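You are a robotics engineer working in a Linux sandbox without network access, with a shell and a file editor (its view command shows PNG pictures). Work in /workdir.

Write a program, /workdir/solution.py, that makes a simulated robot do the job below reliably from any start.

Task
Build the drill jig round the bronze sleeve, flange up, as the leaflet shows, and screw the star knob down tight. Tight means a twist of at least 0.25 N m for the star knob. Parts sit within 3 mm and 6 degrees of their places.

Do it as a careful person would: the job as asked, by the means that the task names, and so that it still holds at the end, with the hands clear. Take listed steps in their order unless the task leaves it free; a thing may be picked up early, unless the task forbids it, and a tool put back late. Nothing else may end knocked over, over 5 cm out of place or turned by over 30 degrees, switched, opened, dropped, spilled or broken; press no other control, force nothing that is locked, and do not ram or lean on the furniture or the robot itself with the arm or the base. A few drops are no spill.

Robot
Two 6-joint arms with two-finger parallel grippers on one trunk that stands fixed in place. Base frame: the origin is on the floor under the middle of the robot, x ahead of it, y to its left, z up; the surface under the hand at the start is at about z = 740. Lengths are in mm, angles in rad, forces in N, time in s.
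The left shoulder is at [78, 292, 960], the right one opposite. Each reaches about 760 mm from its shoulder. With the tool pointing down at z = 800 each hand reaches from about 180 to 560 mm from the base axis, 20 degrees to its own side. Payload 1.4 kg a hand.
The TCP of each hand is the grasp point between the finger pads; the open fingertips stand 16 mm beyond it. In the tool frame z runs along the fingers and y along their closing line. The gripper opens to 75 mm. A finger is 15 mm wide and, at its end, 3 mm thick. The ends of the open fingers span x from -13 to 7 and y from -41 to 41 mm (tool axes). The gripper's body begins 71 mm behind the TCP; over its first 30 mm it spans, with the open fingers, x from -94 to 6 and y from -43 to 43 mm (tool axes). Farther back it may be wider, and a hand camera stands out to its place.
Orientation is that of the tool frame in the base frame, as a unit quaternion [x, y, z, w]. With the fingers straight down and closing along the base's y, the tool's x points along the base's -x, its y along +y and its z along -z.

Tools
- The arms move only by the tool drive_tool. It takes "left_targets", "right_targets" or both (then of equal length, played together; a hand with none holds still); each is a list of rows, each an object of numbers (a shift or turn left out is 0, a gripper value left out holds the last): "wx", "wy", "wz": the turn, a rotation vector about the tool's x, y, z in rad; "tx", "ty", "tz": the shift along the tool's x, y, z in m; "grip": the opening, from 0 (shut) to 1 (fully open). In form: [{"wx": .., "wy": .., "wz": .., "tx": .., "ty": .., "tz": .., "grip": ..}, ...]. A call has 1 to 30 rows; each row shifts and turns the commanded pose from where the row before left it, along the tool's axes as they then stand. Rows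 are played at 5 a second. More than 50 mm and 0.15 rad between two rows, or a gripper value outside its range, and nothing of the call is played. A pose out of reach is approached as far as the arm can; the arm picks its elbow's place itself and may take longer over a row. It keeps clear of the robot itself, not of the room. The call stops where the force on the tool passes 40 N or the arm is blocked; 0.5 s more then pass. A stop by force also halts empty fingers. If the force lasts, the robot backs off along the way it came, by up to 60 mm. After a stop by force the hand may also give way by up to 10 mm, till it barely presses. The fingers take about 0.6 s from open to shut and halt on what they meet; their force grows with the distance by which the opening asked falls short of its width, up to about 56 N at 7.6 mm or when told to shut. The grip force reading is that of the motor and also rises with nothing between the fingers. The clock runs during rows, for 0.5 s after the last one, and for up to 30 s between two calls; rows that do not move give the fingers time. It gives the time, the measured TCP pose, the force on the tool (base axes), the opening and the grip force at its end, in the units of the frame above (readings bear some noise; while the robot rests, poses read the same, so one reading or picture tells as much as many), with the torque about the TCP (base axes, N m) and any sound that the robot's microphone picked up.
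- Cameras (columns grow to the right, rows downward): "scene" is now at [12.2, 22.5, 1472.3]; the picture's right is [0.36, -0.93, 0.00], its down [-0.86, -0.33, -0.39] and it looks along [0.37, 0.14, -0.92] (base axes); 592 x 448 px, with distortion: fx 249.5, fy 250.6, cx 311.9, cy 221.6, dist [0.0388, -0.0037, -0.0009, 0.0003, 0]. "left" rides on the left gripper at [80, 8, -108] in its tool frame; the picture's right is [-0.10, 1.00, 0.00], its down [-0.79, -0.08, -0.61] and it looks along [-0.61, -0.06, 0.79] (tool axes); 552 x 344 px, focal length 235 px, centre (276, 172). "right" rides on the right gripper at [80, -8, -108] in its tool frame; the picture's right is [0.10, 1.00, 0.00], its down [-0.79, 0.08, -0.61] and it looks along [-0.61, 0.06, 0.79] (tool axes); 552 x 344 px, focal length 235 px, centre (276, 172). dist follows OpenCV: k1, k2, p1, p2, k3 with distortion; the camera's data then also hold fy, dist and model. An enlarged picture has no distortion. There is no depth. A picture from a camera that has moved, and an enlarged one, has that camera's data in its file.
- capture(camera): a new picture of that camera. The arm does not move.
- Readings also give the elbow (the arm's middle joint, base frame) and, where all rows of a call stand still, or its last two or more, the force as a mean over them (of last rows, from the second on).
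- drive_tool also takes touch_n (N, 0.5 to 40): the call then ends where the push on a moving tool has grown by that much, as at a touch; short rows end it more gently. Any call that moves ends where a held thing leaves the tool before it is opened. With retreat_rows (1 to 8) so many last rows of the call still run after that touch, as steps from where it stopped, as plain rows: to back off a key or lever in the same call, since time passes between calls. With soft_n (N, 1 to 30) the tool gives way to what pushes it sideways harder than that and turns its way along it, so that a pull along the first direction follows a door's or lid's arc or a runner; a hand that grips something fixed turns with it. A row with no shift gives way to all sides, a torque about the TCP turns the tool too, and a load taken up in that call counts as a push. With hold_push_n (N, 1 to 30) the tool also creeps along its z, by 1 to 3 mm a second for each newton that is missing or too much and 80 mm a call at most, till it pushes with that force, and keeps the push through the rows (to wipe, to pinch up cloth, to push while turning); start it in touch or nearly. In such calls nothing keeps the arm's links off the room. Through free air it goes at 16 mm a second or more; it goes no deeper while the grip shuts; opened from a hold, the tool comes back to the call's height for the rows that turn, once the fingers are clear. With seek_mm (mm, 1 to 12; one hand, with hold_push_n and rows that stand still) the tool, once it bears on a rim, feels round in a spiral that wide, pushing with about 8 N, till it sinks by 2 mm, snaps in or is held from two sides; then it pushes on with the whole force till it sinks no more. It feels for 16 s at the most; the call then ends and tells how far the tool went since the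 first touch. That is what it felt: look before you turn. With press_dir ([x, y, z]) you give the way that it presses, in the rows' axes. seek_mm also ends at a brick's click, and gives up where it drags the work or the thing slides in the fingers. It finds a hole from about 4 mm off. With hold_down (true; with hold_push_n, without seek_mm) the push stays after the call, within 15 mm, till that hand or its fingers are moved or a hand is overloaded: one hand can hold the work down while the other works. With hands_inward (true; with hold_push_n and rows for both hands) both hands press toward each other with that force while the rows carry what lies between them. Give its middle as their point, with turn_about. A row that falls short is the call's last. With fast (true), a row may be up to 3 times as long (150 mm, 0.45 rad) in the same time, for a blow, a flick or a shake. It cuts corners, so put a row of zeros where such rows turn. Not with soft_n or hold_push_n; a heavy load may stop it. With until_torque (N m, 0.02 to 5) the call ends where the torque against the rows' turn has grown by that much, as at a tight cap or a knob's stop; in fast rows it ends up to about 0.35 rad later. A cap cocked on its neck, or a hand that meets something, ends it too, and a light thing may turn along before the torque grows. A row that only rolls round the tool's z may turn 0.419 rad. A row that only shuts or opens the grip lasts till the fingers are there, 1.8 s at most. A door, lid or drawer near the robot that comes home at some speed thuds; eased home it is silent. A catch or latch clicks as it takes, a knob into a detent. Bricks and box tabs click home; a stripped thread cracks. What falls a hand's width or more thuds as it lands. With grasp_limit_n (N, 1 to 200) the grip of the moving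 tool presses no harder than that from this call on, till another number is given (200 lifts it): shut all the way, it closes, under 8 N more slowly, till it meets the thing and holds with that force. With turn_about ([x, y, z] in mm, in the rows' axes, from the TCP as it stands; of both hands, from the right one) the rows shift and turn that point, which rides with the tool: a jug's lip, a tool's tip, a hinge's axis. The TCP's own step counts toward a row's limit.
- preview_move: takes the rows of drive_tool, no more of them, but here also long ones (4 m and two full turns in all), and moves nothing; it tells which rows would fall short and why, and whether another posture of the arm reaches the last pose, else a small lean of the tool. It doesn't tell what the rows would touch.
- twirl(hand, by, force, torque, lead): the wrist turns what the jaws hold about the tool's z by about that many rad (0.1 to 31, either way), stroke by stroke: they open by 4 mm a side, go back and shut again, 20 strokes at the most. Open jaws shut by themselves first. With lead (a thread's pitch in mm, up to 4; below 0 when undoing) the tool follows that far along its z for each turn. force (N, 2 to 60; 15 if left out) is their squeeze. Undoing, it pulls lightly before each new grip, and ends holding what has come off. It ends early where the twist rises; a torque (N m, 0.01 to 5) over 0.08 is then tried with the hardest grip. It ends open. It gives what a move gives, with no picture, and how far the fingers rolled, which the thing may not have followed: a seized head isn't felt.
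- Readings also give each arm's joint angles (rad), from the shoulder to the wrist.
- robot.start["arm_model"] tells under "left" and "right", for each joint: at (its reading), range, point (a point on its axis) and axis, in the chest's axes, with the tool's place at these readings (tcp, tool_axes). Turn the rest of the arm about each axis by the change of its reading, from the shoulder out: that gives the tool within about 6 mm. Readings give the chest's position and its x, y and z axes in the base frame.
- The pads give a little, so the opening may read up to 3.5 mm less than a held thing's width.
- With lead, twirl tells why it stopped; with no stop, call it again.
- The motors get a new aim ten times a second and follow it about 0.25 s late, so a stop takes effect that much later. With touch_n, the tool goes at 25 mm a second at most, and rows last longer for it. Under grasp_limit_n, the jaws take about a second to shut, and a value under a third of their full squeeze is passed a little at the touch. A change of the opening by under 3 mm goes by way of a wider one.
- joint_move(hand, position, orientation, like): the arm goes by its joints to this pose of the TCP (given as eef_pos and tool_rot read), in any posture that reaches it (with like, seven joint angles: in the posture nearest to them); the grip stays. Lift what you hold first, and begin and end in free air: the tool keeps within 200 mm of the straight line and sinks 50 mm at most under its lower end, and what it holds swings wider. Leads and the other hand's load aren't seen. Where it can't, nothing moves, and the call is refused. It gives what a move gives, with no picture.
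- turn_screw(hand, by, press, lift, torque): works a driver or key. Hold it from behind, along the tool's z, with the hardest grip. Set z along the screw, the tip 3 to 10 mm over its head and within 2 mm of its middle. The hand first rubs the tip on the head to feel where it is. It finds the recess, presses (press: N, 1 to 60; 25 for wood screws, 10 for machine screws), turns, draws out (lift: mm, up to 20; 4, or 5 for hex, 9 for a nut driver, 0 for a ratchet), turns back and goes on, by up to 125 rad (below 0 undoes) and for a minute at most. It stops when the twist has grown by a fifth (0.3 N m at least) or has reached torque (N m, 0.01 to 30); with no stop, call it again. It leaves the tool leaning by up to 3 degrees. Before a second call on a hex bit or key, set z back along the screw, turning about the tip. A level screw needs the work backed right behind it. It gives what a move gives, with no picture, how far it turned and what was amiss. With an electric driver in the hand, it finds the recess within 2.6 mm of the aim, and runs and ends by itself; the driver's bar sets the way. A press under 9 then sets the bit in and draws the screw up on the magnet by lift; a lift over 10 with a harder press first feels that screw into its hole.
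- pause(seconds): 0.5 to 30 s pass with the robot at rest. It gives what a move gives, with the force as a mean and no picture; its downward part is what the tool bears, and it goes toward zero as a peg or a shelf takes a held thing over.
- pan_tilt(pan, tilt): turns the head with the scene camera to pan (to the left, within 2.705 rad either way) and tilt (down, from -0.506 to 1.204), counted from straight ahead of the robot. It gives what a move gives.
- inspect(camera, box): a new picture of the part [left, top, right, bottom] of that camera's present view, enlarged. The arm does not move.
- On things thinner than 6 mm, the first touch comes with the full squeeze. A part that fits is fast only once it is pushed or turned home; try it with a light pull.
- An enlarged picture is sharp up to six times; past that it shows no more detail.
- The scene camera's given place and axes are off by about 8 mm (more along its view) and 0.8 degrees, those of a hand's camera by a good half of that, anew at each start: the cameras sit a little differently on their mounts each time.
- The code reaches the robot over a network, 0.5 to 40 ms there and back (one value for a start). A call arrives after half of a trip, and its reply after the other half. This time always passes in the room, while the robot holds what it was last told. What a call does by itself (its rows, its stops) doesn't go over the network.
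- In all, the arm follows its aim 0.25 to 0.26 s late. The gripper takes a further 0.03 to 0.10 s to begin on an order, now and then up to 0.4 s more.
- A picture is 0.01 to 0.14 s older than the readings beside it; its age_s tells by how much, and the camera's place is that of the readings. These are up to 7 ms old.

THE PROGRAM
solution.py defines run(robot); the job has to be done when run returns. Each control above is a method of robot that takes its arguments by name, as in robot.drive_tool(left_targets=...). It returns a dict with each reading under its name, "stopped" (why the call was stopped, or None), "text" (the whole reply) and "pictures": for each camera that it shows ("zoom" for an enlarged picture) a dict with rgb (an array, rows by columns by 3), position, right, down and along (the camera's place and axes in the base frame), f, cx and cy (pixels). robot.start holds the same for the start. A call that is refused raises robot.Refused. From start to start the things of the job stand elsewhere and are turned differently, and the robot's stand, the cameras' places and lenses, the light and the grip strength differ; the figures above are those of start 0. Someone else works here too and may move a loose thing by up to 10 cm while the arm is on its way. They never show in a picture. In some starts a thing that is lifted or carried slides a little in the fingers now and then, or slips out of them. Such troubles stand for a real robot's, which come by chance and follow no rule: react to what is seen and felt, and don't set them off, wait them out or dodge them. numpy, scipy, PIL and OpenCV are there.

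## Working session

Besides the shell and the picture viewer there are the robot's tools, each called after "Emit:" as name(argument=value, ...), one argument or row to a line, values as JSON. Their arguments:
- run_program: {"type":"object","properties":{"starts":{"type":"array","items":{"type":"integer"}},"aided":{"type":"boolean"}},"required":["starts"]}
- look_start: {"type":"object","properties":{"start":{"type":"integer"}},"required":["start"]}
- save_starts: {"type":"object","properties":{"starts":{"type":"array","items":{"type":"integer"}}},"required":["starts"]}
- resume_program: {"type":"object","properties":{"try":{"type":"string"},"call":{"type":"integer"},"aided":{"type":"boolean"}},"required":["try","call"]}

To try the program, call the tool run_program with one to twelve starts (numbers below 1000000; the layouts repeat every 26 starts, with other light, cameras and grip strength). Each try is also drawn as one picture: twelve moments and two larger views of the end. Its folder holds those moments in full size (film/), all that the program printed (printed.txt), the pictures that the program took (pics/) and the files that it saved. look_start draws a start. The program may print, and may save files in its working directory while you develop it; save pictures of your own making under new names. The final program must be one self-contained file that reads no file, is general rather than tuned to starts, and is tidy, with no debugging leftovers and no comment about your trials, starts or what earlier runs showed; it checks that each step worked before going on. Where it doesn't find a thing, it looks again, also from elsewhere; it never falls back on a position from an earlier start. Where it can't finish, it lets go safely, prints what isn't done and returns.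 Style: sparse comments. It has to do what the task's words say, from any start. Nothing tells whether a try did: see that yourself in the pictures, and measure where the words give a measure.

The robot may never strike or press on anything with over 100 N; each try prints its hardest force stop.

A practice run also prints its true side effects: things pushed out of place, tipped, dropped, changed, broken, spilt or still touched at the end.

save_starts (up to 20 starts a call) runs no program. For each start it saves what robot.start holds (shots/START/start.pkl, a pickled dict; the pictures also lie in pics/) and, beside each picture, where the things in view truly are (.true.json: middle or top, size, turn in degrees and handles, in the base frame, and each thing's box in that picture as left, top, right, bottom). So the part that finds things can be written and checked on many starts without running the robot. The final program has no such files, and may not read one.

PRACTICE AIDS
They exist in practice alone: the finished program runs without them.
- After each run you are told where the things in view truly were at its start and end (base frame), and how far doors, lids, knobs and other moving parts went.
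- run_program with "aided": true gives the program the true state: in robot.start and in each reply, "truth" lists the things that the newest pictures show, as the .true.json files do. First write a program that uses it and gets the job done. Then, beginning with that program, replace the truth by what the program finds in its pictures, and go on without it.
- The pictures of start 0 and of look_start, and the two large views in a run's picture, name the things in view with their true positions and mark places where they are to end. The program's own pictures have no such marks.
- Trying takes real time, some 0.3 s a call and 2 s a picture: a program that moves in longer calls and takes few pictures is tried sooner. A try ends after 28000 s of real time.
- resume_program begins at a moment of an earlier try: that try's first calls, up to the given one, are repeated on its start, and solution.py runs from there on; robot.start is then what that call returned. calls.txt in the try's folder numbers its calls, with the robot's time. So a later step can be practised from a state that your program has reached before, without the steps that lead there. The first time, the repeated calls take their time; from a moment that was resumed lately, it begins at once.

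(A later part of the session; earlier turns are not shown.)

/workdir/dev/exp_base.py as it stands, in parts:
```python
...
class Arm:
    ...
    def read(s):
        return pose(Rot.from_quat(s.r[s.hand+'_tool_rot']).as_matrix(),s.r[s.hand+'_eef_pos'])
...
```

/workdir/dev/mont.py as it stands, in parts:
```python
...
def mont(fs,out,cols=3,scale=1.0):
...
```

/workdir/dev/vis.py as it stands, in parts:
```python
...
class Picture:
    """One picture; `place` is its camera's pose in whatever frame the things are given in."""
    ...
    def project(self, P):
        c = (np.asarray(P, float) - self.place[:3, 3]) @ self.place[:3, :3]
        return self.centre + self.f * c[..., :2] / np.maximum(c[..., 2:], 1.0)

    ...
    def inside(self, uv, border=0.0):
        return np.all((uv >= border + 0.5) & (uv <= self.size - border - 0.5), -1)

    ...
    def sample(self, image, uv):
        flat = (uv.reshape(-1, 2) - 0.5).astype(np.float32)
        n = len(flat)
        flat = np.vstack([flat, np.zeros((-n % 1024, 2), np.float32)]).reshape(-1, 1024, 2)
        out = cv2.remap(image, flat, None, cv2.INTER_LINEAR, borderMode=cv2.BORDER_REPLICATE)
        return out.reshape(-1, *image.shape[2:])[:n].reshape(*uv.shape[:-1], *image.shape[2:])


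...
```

Emit:
run_program(
  starts=[1,2,3,4,5,6,7,8,9,10,11,12],
  aided=true,
)

```text
start 1: the program ran to its end; ended at 14 s after 27 calls; force stops 0; side effects: none; picture: runs/011_start1/film.png
truly, at the start (base frame, mm): jig base middle [337.0, 122.0, 814.0], turned -179.0 degrees; rest ring middle [448.0, 223.0, 746.0], turned 97.0 degrees; bronze sleeve middle [461.0, 396.0, 771.0], turned -18.0 degrees; guide pillar middle [500.0, -147.0, 796.0], turned -90.0 degrees; drill bush middle [309.0, -113.0, 752.0], turned 124.0 degrees; guide pillar middle [500.0, -203.0, 796.0], turned -90.0 degrees; drill bush middle [551.0, -77.0, 752.0], turned -136.0 degrees; bush plate middle [535.0, 64.0, 746.0], turned -81.0 degrees; clamping collar middle [354.0, 11.0, 753.0], turned 117.0 degrees; star knob middle [441.0, -60.0, 753.0], turned 171.0 degrees; pillar holder middle [500.0, -231.0, 750.0], turned -90.0 degrees
truly, at the end (base frame, mm): jig base middle [337.0, 122.0, 814.0], turned -179.0 degrees; rest ring middle [448.0, 223.0, 746.0], turned 97.0 degrees; bronze sleeve middle [461.0, 396.0, 771.0], turned -18.0 degrees; guide pillar middle [500.0, -147.0, 796.0], turned -90.0 degrees; drill bush middle [309.0, -113.0, 752.0], turned 124.0 degrees; guide pillar middle [500.0, -203.0, 796.0], turned -90.0 degrees; drill bush middle [551.0, -77.0, 752.0], turned -136.0 degrees; bush plate middle [535.0, 64.0, 746.0], turned -81.0 degrees; clamping collar middle [354.0, 11.0, 753.0], turned 117.0 degrees; star knob middle [441.0, -60.0, 753.0], turned 171.0 degrees

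start 2: the program ran to its end; ended at 15 s after 27 calls; force stops 0; side effects: none; picture: runs/011_start2/film.png
truly, at the start (base frame, mm): jig base middle [352.0, -245.0, 814.0], turned -114.0 degrees; rest ring middle [529.0, 453.0, 746.0], turned 98.0 degrees; bronze sleeve middle [294.0, 238.0, 771.0], turned 139.0 degrees; guide pillar middle [491.0, -157.0, 796.0], turned -89.0 degrees; drill bush middle [550.0, -211.0, 752.0], turned 11.0 degrees; guide pillar middle [492.0, -213.0, 796.0], turned -89.0 degrees; drill bush middle [546.0, -34.0, 752.0], turned 100.0 degrees; bush plate middle [503.0, 179.0, 746.0], turned 111.0 degrees; clamping collar middle [502.0, 65.0, 753.0], turned 95.0 degrees; star knob middle [283.0, 3.0, 753.0], turned 25.0 degrees; pillar holder middle [492.0, -241.0, 750.0], turned -89.0 degrees
truly, at the end (base frame, mm): jig base middle [352.0, -245.0, 814.0], turned -114.0 degrees; rest ring middle [529.0, 453.0, 746.0], turned 98.0 degrees; bronze sleeve middle [294.0, 238.0, 771.0], turned 139.0 degrees; guide pillar middle [491.0, -157.0, 796.0], turned -89.0 degrees; drill bush middle [550.0, -211.0, 752.0], turned 11.0 degrees; guide pillar middle [492.0, -213.0, 796.0], turned -89.0 degrees; drill bush middle [546.0, -34.0, 752.0], turned 100.0 degrees; bush plate middle [503.0, 179.0, 746.0], turned 111.0 degrees; clamping collar middle [502.0, 65.0, 753.0], turned 95.0 degrees; star knob middle [283.0, 3.0, 753.0], turned 25.0 degrees; pillar holder middle [492.0, -241.0, 750.0], turned -89.0 degrees

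start 3: the program ran to its end; ended at 14 s after 27 calls; force stops 0; side effects: none; picture: runs/011_start3/film.png
truly, at the start (base frame, mm): jig base middle [437.0, 110.0, 814.0], turned -175.0 degrees; rest ring middle [284.0, 372.0, 746.0], turned 130.0 degrees; guide pillar middle [494.0, -25.0, 796.0], turned -86.0 degrees; drill bush middle [594.0, 103.0, 752.0], turned -163.0 degrees; guide pillar middle [498.0, -81.0, 796.0], turned -86.0 degrees; drill bush middle [428.0, -10.0, 752.0], turned -56.0 degrees; bush plate middle [393.0, 528.0, 746.0], turned -79.0 degrees; clamping collar middle [510.0, 228.0, 753.0], turned -126.0 degrees; star knob middle [307.0, -33.0, 753.0], turned -55.0 degrees; pillar holder middle [500.0, -109.0, 750.0], turned -86.0 degrees
truly, at the end (base frame, mm): jig base middle [437.0, 110.0, 814.0], turned -175.0 degrees; rest ring middle [284.0, 372.0, 746.0], turned 130.0 degrees; bronze sleeve middle [509.0, 446.0, 771.0], turned -134.0 degrees; guide pillar middle [494.0, -25.0, 796.0], turned -86.0 degrees; drill bush middle [594.0, 103.0, 752.0], turned -163.0 degrees; guide pillar middle [498.0, -81.0, 796.0], turned -86.0 degrees; drill bush middle [428.0, -10.0, 752.0], turned -56.0 degrees; bush plate middle [393.0, 528.0, 746.0], turned -79.0 degrees; clamping collar middle [510.0, 228.0, 753.0], turned -126.0 degrees; star knob middle [307.0, -33.0, 753.0], turned -55.0 degrees

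start 4: the program ran to its end; ended at 15 s after 27 calls; force stops 0; side effects: none; picture: runs/011_start4/film.png
truly, at the start (base frame, mm): jig base middle [584.0, 14.0, 814.0], turned 173.0 degrees; rest ring middle [414.0, -17.0, 746.0], turned 35.0 degrees; bronze sleeve middle [415.0, 251.0, 771.0], turned 107.0 degrees; guide pillar middle [623.0, -144.0, 796.0], turned -96.0 degrees; drill bush middle [463.0, -413.0, 752.0], turned 85.0 degrees; guide pillar middle [618.0, -200.0, 796.0], turned -96.0 degrees; drill bush middle [357.0, -19.0, 752.0], turned 56.0 degrees; bush plate middle [476.0, 152.0, 746.0], turned 17.0 degrees; clamping collar middle [328.0, -288.0, 753.0], turned -1.0 degrees; star knob middle [413.0, -217.0, 753.0], turned -4.0 degrees; pillar holder middle [615.0, -228.0, 750.0], turned -96.0 degrees
truly, at the end (base frame, mm): jig base middle [584.0, 14.0, 814.0], turned 173.0 degrees; rest ring middle [414.0, -17.0, 746.0], turned 35.0 degrees; bronze sleeve middle [415.0, 251.0, 771.0], turned 107.0 degrees; guide pillar middle [623.0, -144.0, 796.0], turned -96.0 degrees; drill bush middle [463.0, -413.0, 752.0], turned 85.0 degrees; guide pillar middle [618.0, -200.0, 796.0], turned -96.0 degrees; drill bush middle [357.0, -19.0, 752.0], turned 56.0 degrees; bush plate middle [476.0, 152.0, 746.0], turned 17.0 degrees; clamping collar middle [328.0, -288.0, 753.0], turned -1.0 degrees; star knob middle [413.0, -217.0, 753.0], turned -4.0 degrees

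start 5: the program ran to its end; ended at 14 s after 27 calls; force stops 0; side effects: none; picture: runs/011_start5/film.png
truly, at the start (base frame, mm): jig base middle [648.0, 210.0, 814.0], turned 129.0 degrees; rest ring middle [574.0, 529.0, 746.0], turned -90.0 degrees; bronze sleeve middle [495.0, 245.0, 771.0], turned 41.0 degrees; guide pillar middle [551.0, 39.0, 796.0], turned -104.0 degrees; drill bush middle [460.0, 154.0, 752.0], turned -34.0 degrees; guide pillar middle [537.0, -15.0, 796.0], turned -104.0 degrees; drill bush middle [519.0, 158.0, 752.0], turned 18.0 degrees; bush plate middle [388.0, 520.0, 746.0], turned -105.0 degrees; clamping collar middle [428.0, 32.0, 753.0], turned 72.0 degrees; star knob middle [389.0, 187.0, 753.0], turned 0.0 degrees
truly, at the end (base frame, mm): jig base middle [648.0, 210.0, 814.0], turned 129.0 degrees; rest ring middle [574.0, 529.0, 746.0], turned -90.0 degrees; bronze sleeve middle [495.0, 245.0, 771.0], turned 41.0 degrees; guide pillar middle [551.0, 39.0, 796.0], turned -104.0 degrees; drill bush middle [460.0, 154.0, 752.0], turned -34.0 degrees; guide pillar middle [537.0, -15.0, 796.0], turned -104.0 degrees; drill bush middle [519.0, 158.0, 752.0], turned 18.0 degrees; bush plate middle [388.0, 520.0, 746.0], turned -105.0 degrees; clamping collar middle [428.0, 32.0, 753.0], turned 72.0 degrees; star knob middle [389.0, 187.0, 753.0], turned 0.0 degrees

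start 6: the program ran to its end; ended at 15 s after 27 calls; force stops 0; side effects: none; picture: runs/011_start6/film.png
truly, at the start (base frame, mm): jig base middle [551.0, 250.0, 814.0], turned -127.0 degrees; rest ring middle [427.0, 71.0, 746.0], turned -67.0 degrees; bronze sleeve middle [359.0, 362.0, 771.0], turned 129.0 degrees; guide pillar middle [609.0, 47.0, 796.0], turned -81.0 degrees; drill bush middle [467.0, 15.0, 752.0], turned 143.0 degrees; guide pillar middle [617.0, -9.0, 796.0], turned -81.0 degrees; drill bush middle [349.0, 146.0, 752.0], turned -55.0 degrees; bush plate middle [521.0, 504.0, 746.0], turned 120.0 degrees; clamping collar middle [415.0, 146.0, 753.0], turned 30.0 degrees; star knob middle [422.0, 232.0, 753.0], turned 166.0 degrees
truly, at the end (base frame, mm): jig base middle [551.0, 250.0, 814.0], turned -127.0 degrees; rest ring middle [427.0, 71.0, 746.0], turned -67.0 degrees; bronze sleeve middle [359.0, 362.0, 771.0], turned 129.0 degrees; guide pillar middle [609.0, 47.0, 796.0], turned -81.0 degrees; drill bush middle [467.0, 15.0, 752.0], turned 143.0 degrees; guide pillar middle [617.0, -9.0, 796.0], turned -81.0 degrees; drill bush middle [349.0, 146.0, 752.0], turned -55.0 degrees; bush plate middle [521.0, 504.0, 746.0], turned 120.0 degrees; clamping collar middle [415.0, 146.0, 753.0], turned 30.0 degrees; star knob middle [422.0, 232.0, 753.0], turned 166.0 degrees

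start 7: the program ran to its end; ended at 16 s after 27 calls; force stops 0; side effects: none; picture: runs/011_start7/film.png
truly, at the start (base frame, mm): jig base middle [464.0, 93.0, 814.0], turned 81.0 degrees; rest ring middle [539.0, -55.0, 746.0], turned 149.0 degrees; bronze sleeve middle [428.0, 250.0, 771.0], turned -129.0 degrees; guide pillar middle [569.0, -139.0, 796.0], turned -115.0 degrees; drill bush middle [615.0, -43.0, 752.0], turned -28.0 degrees; guide pillar middle [545.0, -190.0, 796.0], turned -115.0 degrees; drill bush middle [350.0, -222.0, 752.0], turned 95.0 degrees; bush plate middle [467.0, 401.0, 746.0], turned -103.0 degrees; clamping collar middle [388.0, -95.0, 753.0], turned 117.0 degrees; star knob middle [409.0, -249.0, 753.0], turned -159.0 degrees; pillar holder middle [533.0, -215.0, 750.0], turned -115.0 degrees
truly, at the end (base frame, mm): jig base middle [464.0, 93.0, 814.0], turned 81.0 degrees; rest ring middle [539.0, -55.0, 746.0], turned 149.0 degrees; bronze sleeve middle [428.0, 250.0, 771.0], turned -129.0 degrees; guide pillar middle [569.0, -139.0, 796.0], turned -115.0 degrees; drill bush middle [615.0, -43.0, 752.0], turned -28.0 degrees; guide pillar middle [545.0, -190.0, 796.0], turned -115.0 degrees; drill bush middle [350.0, -222.0, 752.0], turned 95.0 degrees; bush plate middle [467.0, 401.0, 746.0], turned -103.0 degrees; clamping collar middle [388.0, -95.0, 753.0], turned 117.0 degrees; star knob middle [409.0, -249.0, 753.0], turned -159.0 degrees

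start 8: the program ran to its end; ended at 15 s after 27 calls; force stops 0; side effects: none; picture: runs/011_start8/film.png
truly, at the start (base frame, mm): jig base middle [370.0, 143.0, 814.0], turned 47.0 degrees; rest ring middle [357.0, 471.0, 746.0], turned 129.0 degrees; bronze sleeve middle [376.0, 317.0, 771.0], turned 72.0 degrees; guide pillar middle [529.0, -36.0, 796.0], turned -80.0 degrees; drill bush middle [429.0, -49.0, 752.0], turned 93.0 degrees; guide pillar middle [538.0, -92.0, 796.0], turned -80.0 degrees; drill bush middle [323.0, -163.0, 752.0], turned 44.0 degrees; bush plate middle [620.0, 284.0, 746.0], turned -24.0 degrees; clamping collar middle [581.0, 45.0, 753.0], turned 142.0 degrees; star knob middle [643.0, -66.0, 753.0], turned -151.0 degrees
truly, at the end (base frame, mm): jig base middle [370.0, 143.0, 814.0], turned 47.0 degrees; rest ring middle [357.0, 471.0, 746.0], turned 129.0 degrees; bronze sleeve middle [376.0, 317.0, 771.0], turned 72.0 degrees; guide pillar middle [529.0, -36.0, 796.0], turned -80.0 degrees; drill bush middle [429.0, -49.0, 752.0], turned 93.0 degrees; guide pillar middle [538.0, -92.0, 796.0], turned -80.0 degrees; drill bush middle [323.0, -163.0, 752.0], turned 44.0 degrees; bush plate middle [620.0, 284.0, 746.0], turned -24.0 degrees; clamping collar middle [581.0, 45.0, 753.0], turned 142.0 degrees; star knob middle [643.0, -66.0, 753.0], turned -151.0 degrees

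start 9: the program ran to its end; ended at 15 s after 27 calls; force stops 0; side effects: none; picture: runs/011_start9/film.png
truly, at the start (base frame, mm): jig base middle [377.0, 101.0, 814.0], turned 134.0 degrees; rest ring middle [430.0, 262.0, 746.0], turned 158.0 degrees; bronze sleeve middle [519.0, 24.0, 771.0], turned -20.0 degrees; guide pillar middle [522.0, -112.0, 796.0], turned -88.0 degrees; drill bush middle [396.0, -138.0, 752.0], turned 100.0 degrees; guide pillar middle [524.0, -168.0, 796.0], turned -88.0 degrees; drill bush middle [738.0, -299.0, 752.0], turned -172.0 degrees; bush plate middle [584.0, 298.0, 746.0], turned 173.0 degrees; clamping collar middle [424.0, -203.0, 753.0], turned -35.0 degrees; star knob middle [418.0, -305.0, 753.0], turned 133.0 degrees; pillar holder middle [525.0, -196.0, 750.0], turned -88.0 degrees
truly, at the end (base frame, mm): jig base middle [377.0, 101.0, 814.0], turned 134.0 degrees; rest ring middle [430.0, 262.0, 746.0], turned 158.0 degrees; bronze sleeve middle [519.0, 24.0, 771.0], turned -20.0 degrees; guide pillar middle [522.0, -112.0, 796.0], turned -88.0 degrees; drill bush middle [396.0, -138.0, 752.0], turned 100.0 degrees; guide pillar middle [524.0, -168.0, 796.0], turned -88.0 degrees; drill bush middle [738.0, -299.0, 752.0], turned -172.0 degrees; bush plate middle [584.0, 298.0, 746.0], turned 173.0 degrees; clamping collar middle [424.0, -203.0, 753.0], turned -35.0 degrees; star knob middle [418.0, -305.0, 753.0], turned 133.0 degrees

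start 10: the program ran to its end; ended at 16 s after 27 calls; force stops 0; side effects: none; picture: runs/011_start10/film.png
truly, at the start (base frame, mm): jig base middle [487.0, 265.0, 814.0], turned -11.0 degrees; rest ring middle [515.0, 391.0, 746.0], turned 15.0 degrees; bronze sleeve middle [266.0, 165.0, 771.0], turned 116.0 degrees; guide pillar middle [463.0, -87.0, 796.0], turned -89.0 degrees; drill bush middle [557.0, -290.0, 752.0], turned -56.0 degrees; guide pillar middle [464.0, -143.0, 796.0], turned -89.0 degrees; drill bush middle [354.0, -186.0, 752.0], turned 136.0 degrees; bush plate middle [498.0, 82.0, 746.0], turned -159.0 degrees; clamping collar middle [342.0, -79.0, 753.0], turned 169.0 degrees; star knob middle [615.0, -196.0, 753.0], turned -131.0 degrees; pillar holder middle [464.0, -171.0, 750.0], turned -89.0 degrees; leaflet middle [705.0, 110.0, 873.0], turned -91.0 degrees
truly, at the end (base frame, mm): jig base middle [487.0, 265.0, 814.0], turned -11.0 degrees; rest ring middle [515.0, 391.0, 746.0], turned 15.0 degrees; bronze sleeve middle [266.0, 165.0, 771.0], turned 116.0 degrees; guide pillar middle [463.0, -87.0, 796.0], turned -89.0 degrees; drill bush middle [557.0, -290.0, 752.0], turned -56.0 degrees; guide pillar middle [464.0, -143.0, 796.0], turned -89.0 degrees; drill bush middle [354.0, -186.0, 752.0], turned 136.0 degrees; bush plate middle [498.0, 82.0, 746.0], turned -159.0 degrees; clamping collar middle [342.0, -79.0, 753.0], turned 169.0 degrees; star knob middle [615.0, -196.0, 753.0], turned -131.0 degrees

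start 11: the program ran to its end; ended at 15 s after 27 calls; force stops 0; side effects: none; picture: runs/011_start11/film.png
truly, at the start (base frame, mm): jig base middle [461.0, 186.0, 814.0], turned -35.0 degrees; rest ring middle [332.0, 323.0, 746.0], turned 63.0 degrees; bronze sleeve middle [363.0, 551.0, 771.0], turned -127.0 degrees; guide pillar middle [612.0, 164.0, 796.0], turned -83.0 degrees; drill bush middle [335.0, 51.0, 752.0], turned -117.0 degrees; guide pillar middle [619.0, 109.0, 796.0], turned -83.0 degrees; drill bush middle [538.0, -18.0, 752.0], turned -75.0 degrees; bush plate middle [580.0, 506.0, 746.0], turned 94.0 degrees; clamping collar middle [478.0, 340.0, 753.0], turned 165.0 degrees; star knob middle [422.0, -27.0, 753.0], turned 168.0 degrees
truly, at the end (base frame, mm): jig base middle [461.0, 186.0, 814.0], turned -35.0 degrees; rest ring middle [332.0, 323.0, 746.0], turned 63.0 degrees; bronze sleeve middle [363.0, 551.0, 771.0], turned -127.0 degrees; guide pillar middle [612.0, 164.0, 796.0], turned -83.0 degrees; drill bush middle [335.0, 51.0, 752.0], turned -117.0 degrees; guide pillar middle [619.0, 109.0, 796.0], turned -83.0 degrees; drill bush middle [538.0, -18.0, 752.0], turned -75.0 degrees; bush plate middle [580.0, 506.0, 746.0], turned 94.0 degrees; clamping collar middle [478.0, 340.0, 753.0], turned 165.0 degrees; star knob middle [422.0, -27.0, 753.0], turned 168.0 degrees

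start 12: the program ran to its end; ended at 15 s after 27 calls; force stops 0; side effects: none; picture: runs/011_start12/film.png
truly, at the start (base frame, mm): jig base middle [400.0, 137.0, 814.0], turned -100.0 degrees; rest ring middle [375.0, 294.0, 746.0], turned 46.0 degrees; bronze sleeve middle [464.0, 295.0, 771.0], turned -106.0 degrees; guide pillar middle [546.0, -63.0, 796.0], turned -78.0 degrees; drill bush middle [352.0, -6.0, 752.0], turned 42.0 degrees; guide pillar middle [558.0, -118.0, 796.0], turned -78.0 degrees; drill bush middle [391.0, -36.0, 752.0], turned -122.0 degrees; bush plate middle [576.0, 241.0, 746.0], turned 64.0 degrees; clamping collar middle [610.0, 101.0, 753.0], turned -108.0 degrees; star knob middle [675.0, -148.0, 753.0], turned 87.0 degrees; pillar holder middle [564.0, -145.0, 750.0], turned -78.0 degrees
truly, at the end (base frame, mm): jig base middle [400.0, 137.0, 814.0], turned -100.0 degrees; rest ring middle [375.0, 294.0, 746.0], turned 46.0 degrees; bronze sleeve middle [464.0, 295.0, 771.0], turned -106.0 degrees; guide pillar middle [546.0, -63.0, 796.0], turned -78.0 degrees; drill bush middle [352.0, -6.0, 752.0], turned 42.0 degrees; guide pillar middle [558.0, -118.0, 796.0], turned -78.0 degrees; drill bush middle [391.0, -36.0, 752.0], turned -122.0 degrees; bush plate middle [576.0, 241.0, 746.0], turned 64.0 degrees; clamping collar middle [610.0, 101.0, 753.0], turned -108.0 degrees; star knob middle [675.0, -148.0, 753.0], turned 87.0 degrees
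```

```bash
cd /workdir/dev; cat > t.py <<'E'
for f in ['kin','vis','tools']: exec(open(f+'.py').read())
out=[]
xs=np.arange(900,150,-2.);ys=np.arange(750,-650,-2.)
G=np.stack([*np.meshgrid(xs,ys,indexing='ij'),np.full((len(xs),len(ys)),745.)],-1)
for s in (2,3,4,5,9,11):
    L=pickle.load(open(f'../runs/011_start{s}/log.pkl','rb')); im=np.zeros(G.shape,'u1')
    for e in L:
        if e['tag'] in('wide','tile'):
            p=Picture(e['pic']); uv=p.project(G); m=p.inside(uv); im[m]=p.sample(cv2.GaussianBlur(p.rgb,(0,0),.8),uv)[m]
    out.append(im)
mont(out,'../pics/a.png',2)
L=pickle.load(open(f'../runs/011_start2/log.pkl','rb'))
mont([(255*(e['pic']['rgb']/255)**.6).astype('u1') for e in L[:3]],'../pics/b.png',3)
E
python3 t.py
```

```text
(no output)
```

View /workdir/pics/a.png

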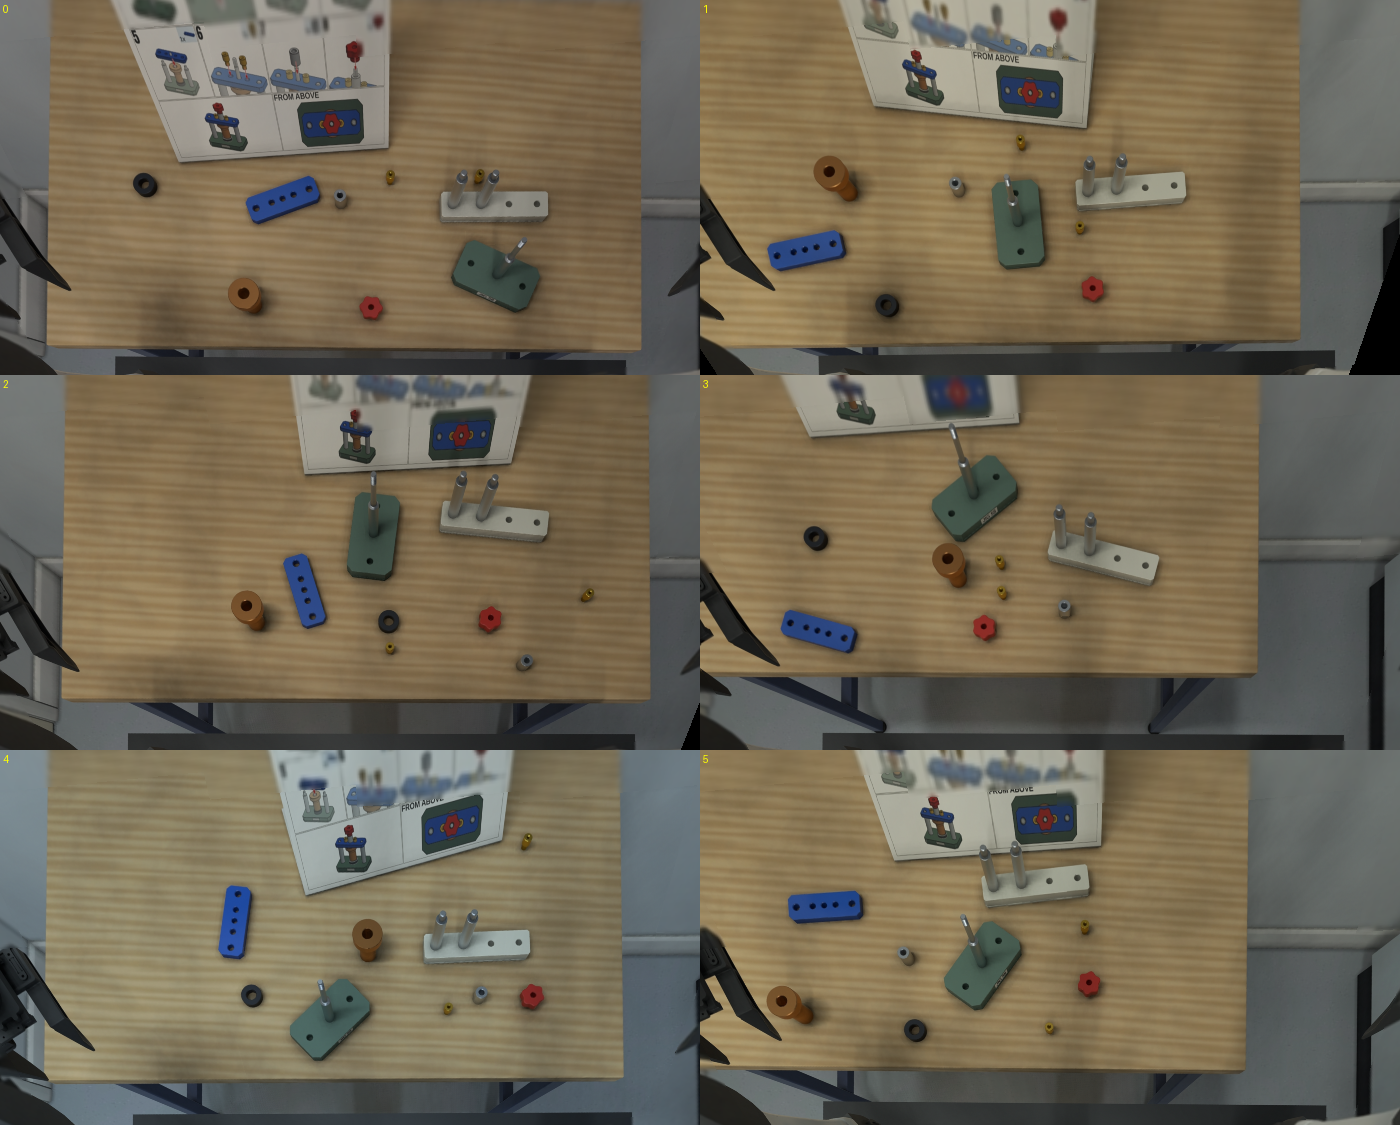

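View /workdir/pics/b.png

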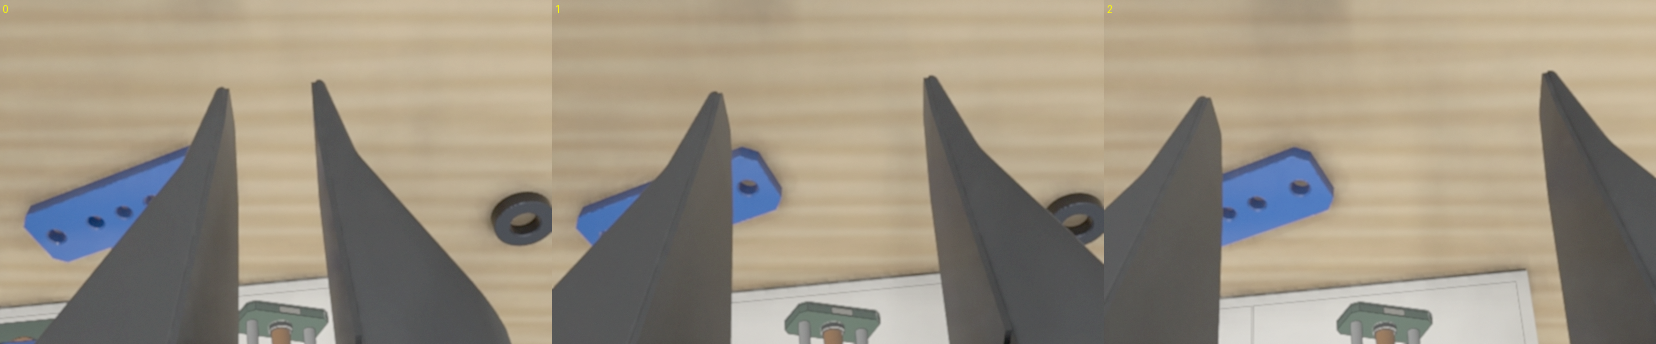

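```bash
cd /workdir; ls -la . dev runs | head -120; wc -l dev/*.py
```

```text
.:
total 36
drwxr-xr-x  7 agent agent 4096 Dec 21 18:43 .
drwxr-xr-x 22 root  root  4096 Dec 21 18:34 ..
drwxr-xr-x  2 agent agent 4096 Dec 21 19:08 dev
drwxr-xr-x  2 agent agent 4096 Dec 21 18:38 pics
drwxr-xr-x 27 agent agent 4096 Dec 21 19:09 runs
drwxr-xr-x 15 agent agent 4096 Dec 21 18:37 shots
-rw-r--r--  1 agent agent 5579 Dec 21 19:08 solution.py
drwxr-xr-x  3 agent agent 4096 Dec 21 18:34 start0

dev:
total 212
drwxr-xr-x 2 agent agent   4096 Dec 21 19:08 .
drwxr-xr-x 7 agent agent   4096 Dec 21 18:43 ..
-rw-r--r-- 1 agent agent   2527 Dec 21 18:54 cal.py
-rw-r--r-- 1 agent agent    714 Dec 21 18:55 dims.json
-rw-r--r-- 1 agent agent   1672 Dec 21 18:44 e1.py
-rw-r--r-- 1 agent agent    846 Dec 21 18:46 e2.py
-rw-r--r-- 1 agent agent   1896 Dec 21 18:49 e3.py
-rw-r--r-- 1 agent agent   1670 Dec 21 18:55 e4.py
-rw-r--r-- 1 agent agent   1024 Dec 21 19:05 e5.py
-rw-r--r-- 1 agent agent    722 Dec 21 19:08 e6.py
-rw-r--r-- 1 agent agent 129294 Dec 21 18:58 err1.pkl
-rw-r--r-- 1 agent agent   1324 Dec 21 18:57 err1.py
-rw-r--r-- 1 agent agent   1833 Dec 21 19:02 err2.py
-rw-r--r-- 1 agent agent   2063 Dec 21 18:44 exp_base.py
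-rw-r--r-- 1 agent agent   2794 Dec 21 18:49 kin.py
-rw-r--r-- 1 agent agent    759 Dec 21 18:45 mont.py
-rw-r--r-- 1 agent agent   3296 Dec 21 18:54 pshapes.py
-rw-r--r-- 1 agent agent    681 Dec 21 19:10 t.py
-rw-r--r-- 1 agent agent    819 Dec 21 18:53 tools.py
-rw-r--r-- 1 agent agent  11918 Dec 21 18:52 vis.py

runs:
total 108
drwxr-xr-x 27 agent agent 4096 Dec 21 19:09 .
drwxr-xr-x  7 agent agent 4096 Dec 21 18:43 ..
drwxr-xr-x  4 agent agent 4096 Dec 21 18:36 001_start0
drwxr-xr-x  4 agent agent 4096 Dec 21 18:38 003_start0
drwxr-xr-x  4 agent agent 4096 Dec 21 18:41 004_start0
drwxr-xr-x  4 agent agent 4096 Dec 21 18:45 005_start0
drwxr-xr-x  4 agent agent 4096 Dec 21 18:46 006_start0
drwxr-xr-x  4 agent agent 4096 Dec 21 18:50 007_start0
drwxr-xr-x  4 agent agent 4096 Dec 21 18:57 008_start0
drwxr-xr-x  4 agent agent 4096 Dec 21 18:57 008_start1
drwxr-xr-x  4 agent agent 4096 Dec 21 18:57 008_start3
drwxr-xr-x  4 agent agent 4096 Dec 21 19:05 009_start0
drwxr-xr-x  4 agent agent 4096 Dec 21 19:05 009_start3
drwxr-xr-x  4 agent agent 4096 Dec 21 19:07 010_start0
drwxr-xr-x  4 agent agent 4096 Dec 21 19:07 010_start3
drwxr-xr-x  4 agent agent 4096 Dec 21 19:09 011_start1
drwxr-xr-x  4 agent agent 4096 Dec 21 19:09 011_start10
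drwxr-xr-x  4 agent agent 4096 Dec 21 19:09 011_start11
drwxr-xr-x  4 agent agent 4096 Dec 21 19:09 011_start12
drwxr-xr-x  4 agent agent 4096 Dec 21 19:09 011_start2
drwxr-xr-x  4 agent agent 4096 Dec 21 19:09 011_start3
drwxr-xr-x  4 agent agent 4096 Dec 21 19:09 011_start4
drwxr-xr-x  4 agent agent 4096 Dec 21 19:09 011_start5
drwxr-xr-x  4 agent agent 4096 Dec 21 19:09 011_start6
drwxr-xr-x  4 agent agent 4096 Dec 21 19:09 011_start7
drwxr-xr-x  4 agent agent 4096 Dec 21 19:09 011_start8
drwxr-xr-x  4 agent agent 4096 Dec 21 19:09 011_start9
   50 dev/cal.py
   35 dev/e1.py
   18 dev/e2.py
   34 dev/e3.py
   32 dev/e4.py
   19 dev/e5.py
   16 dev/e6.py
   20 dev/err1.py
   33 dev/err2.py
   42 dev/exp_base.py
  106 dev/kin.py
   13 dev/mont.py
   46 dev/pshapes.py
   13 dev/t.py
   13 dev/tools.py
  256 dev/vis.py
  746 total
```

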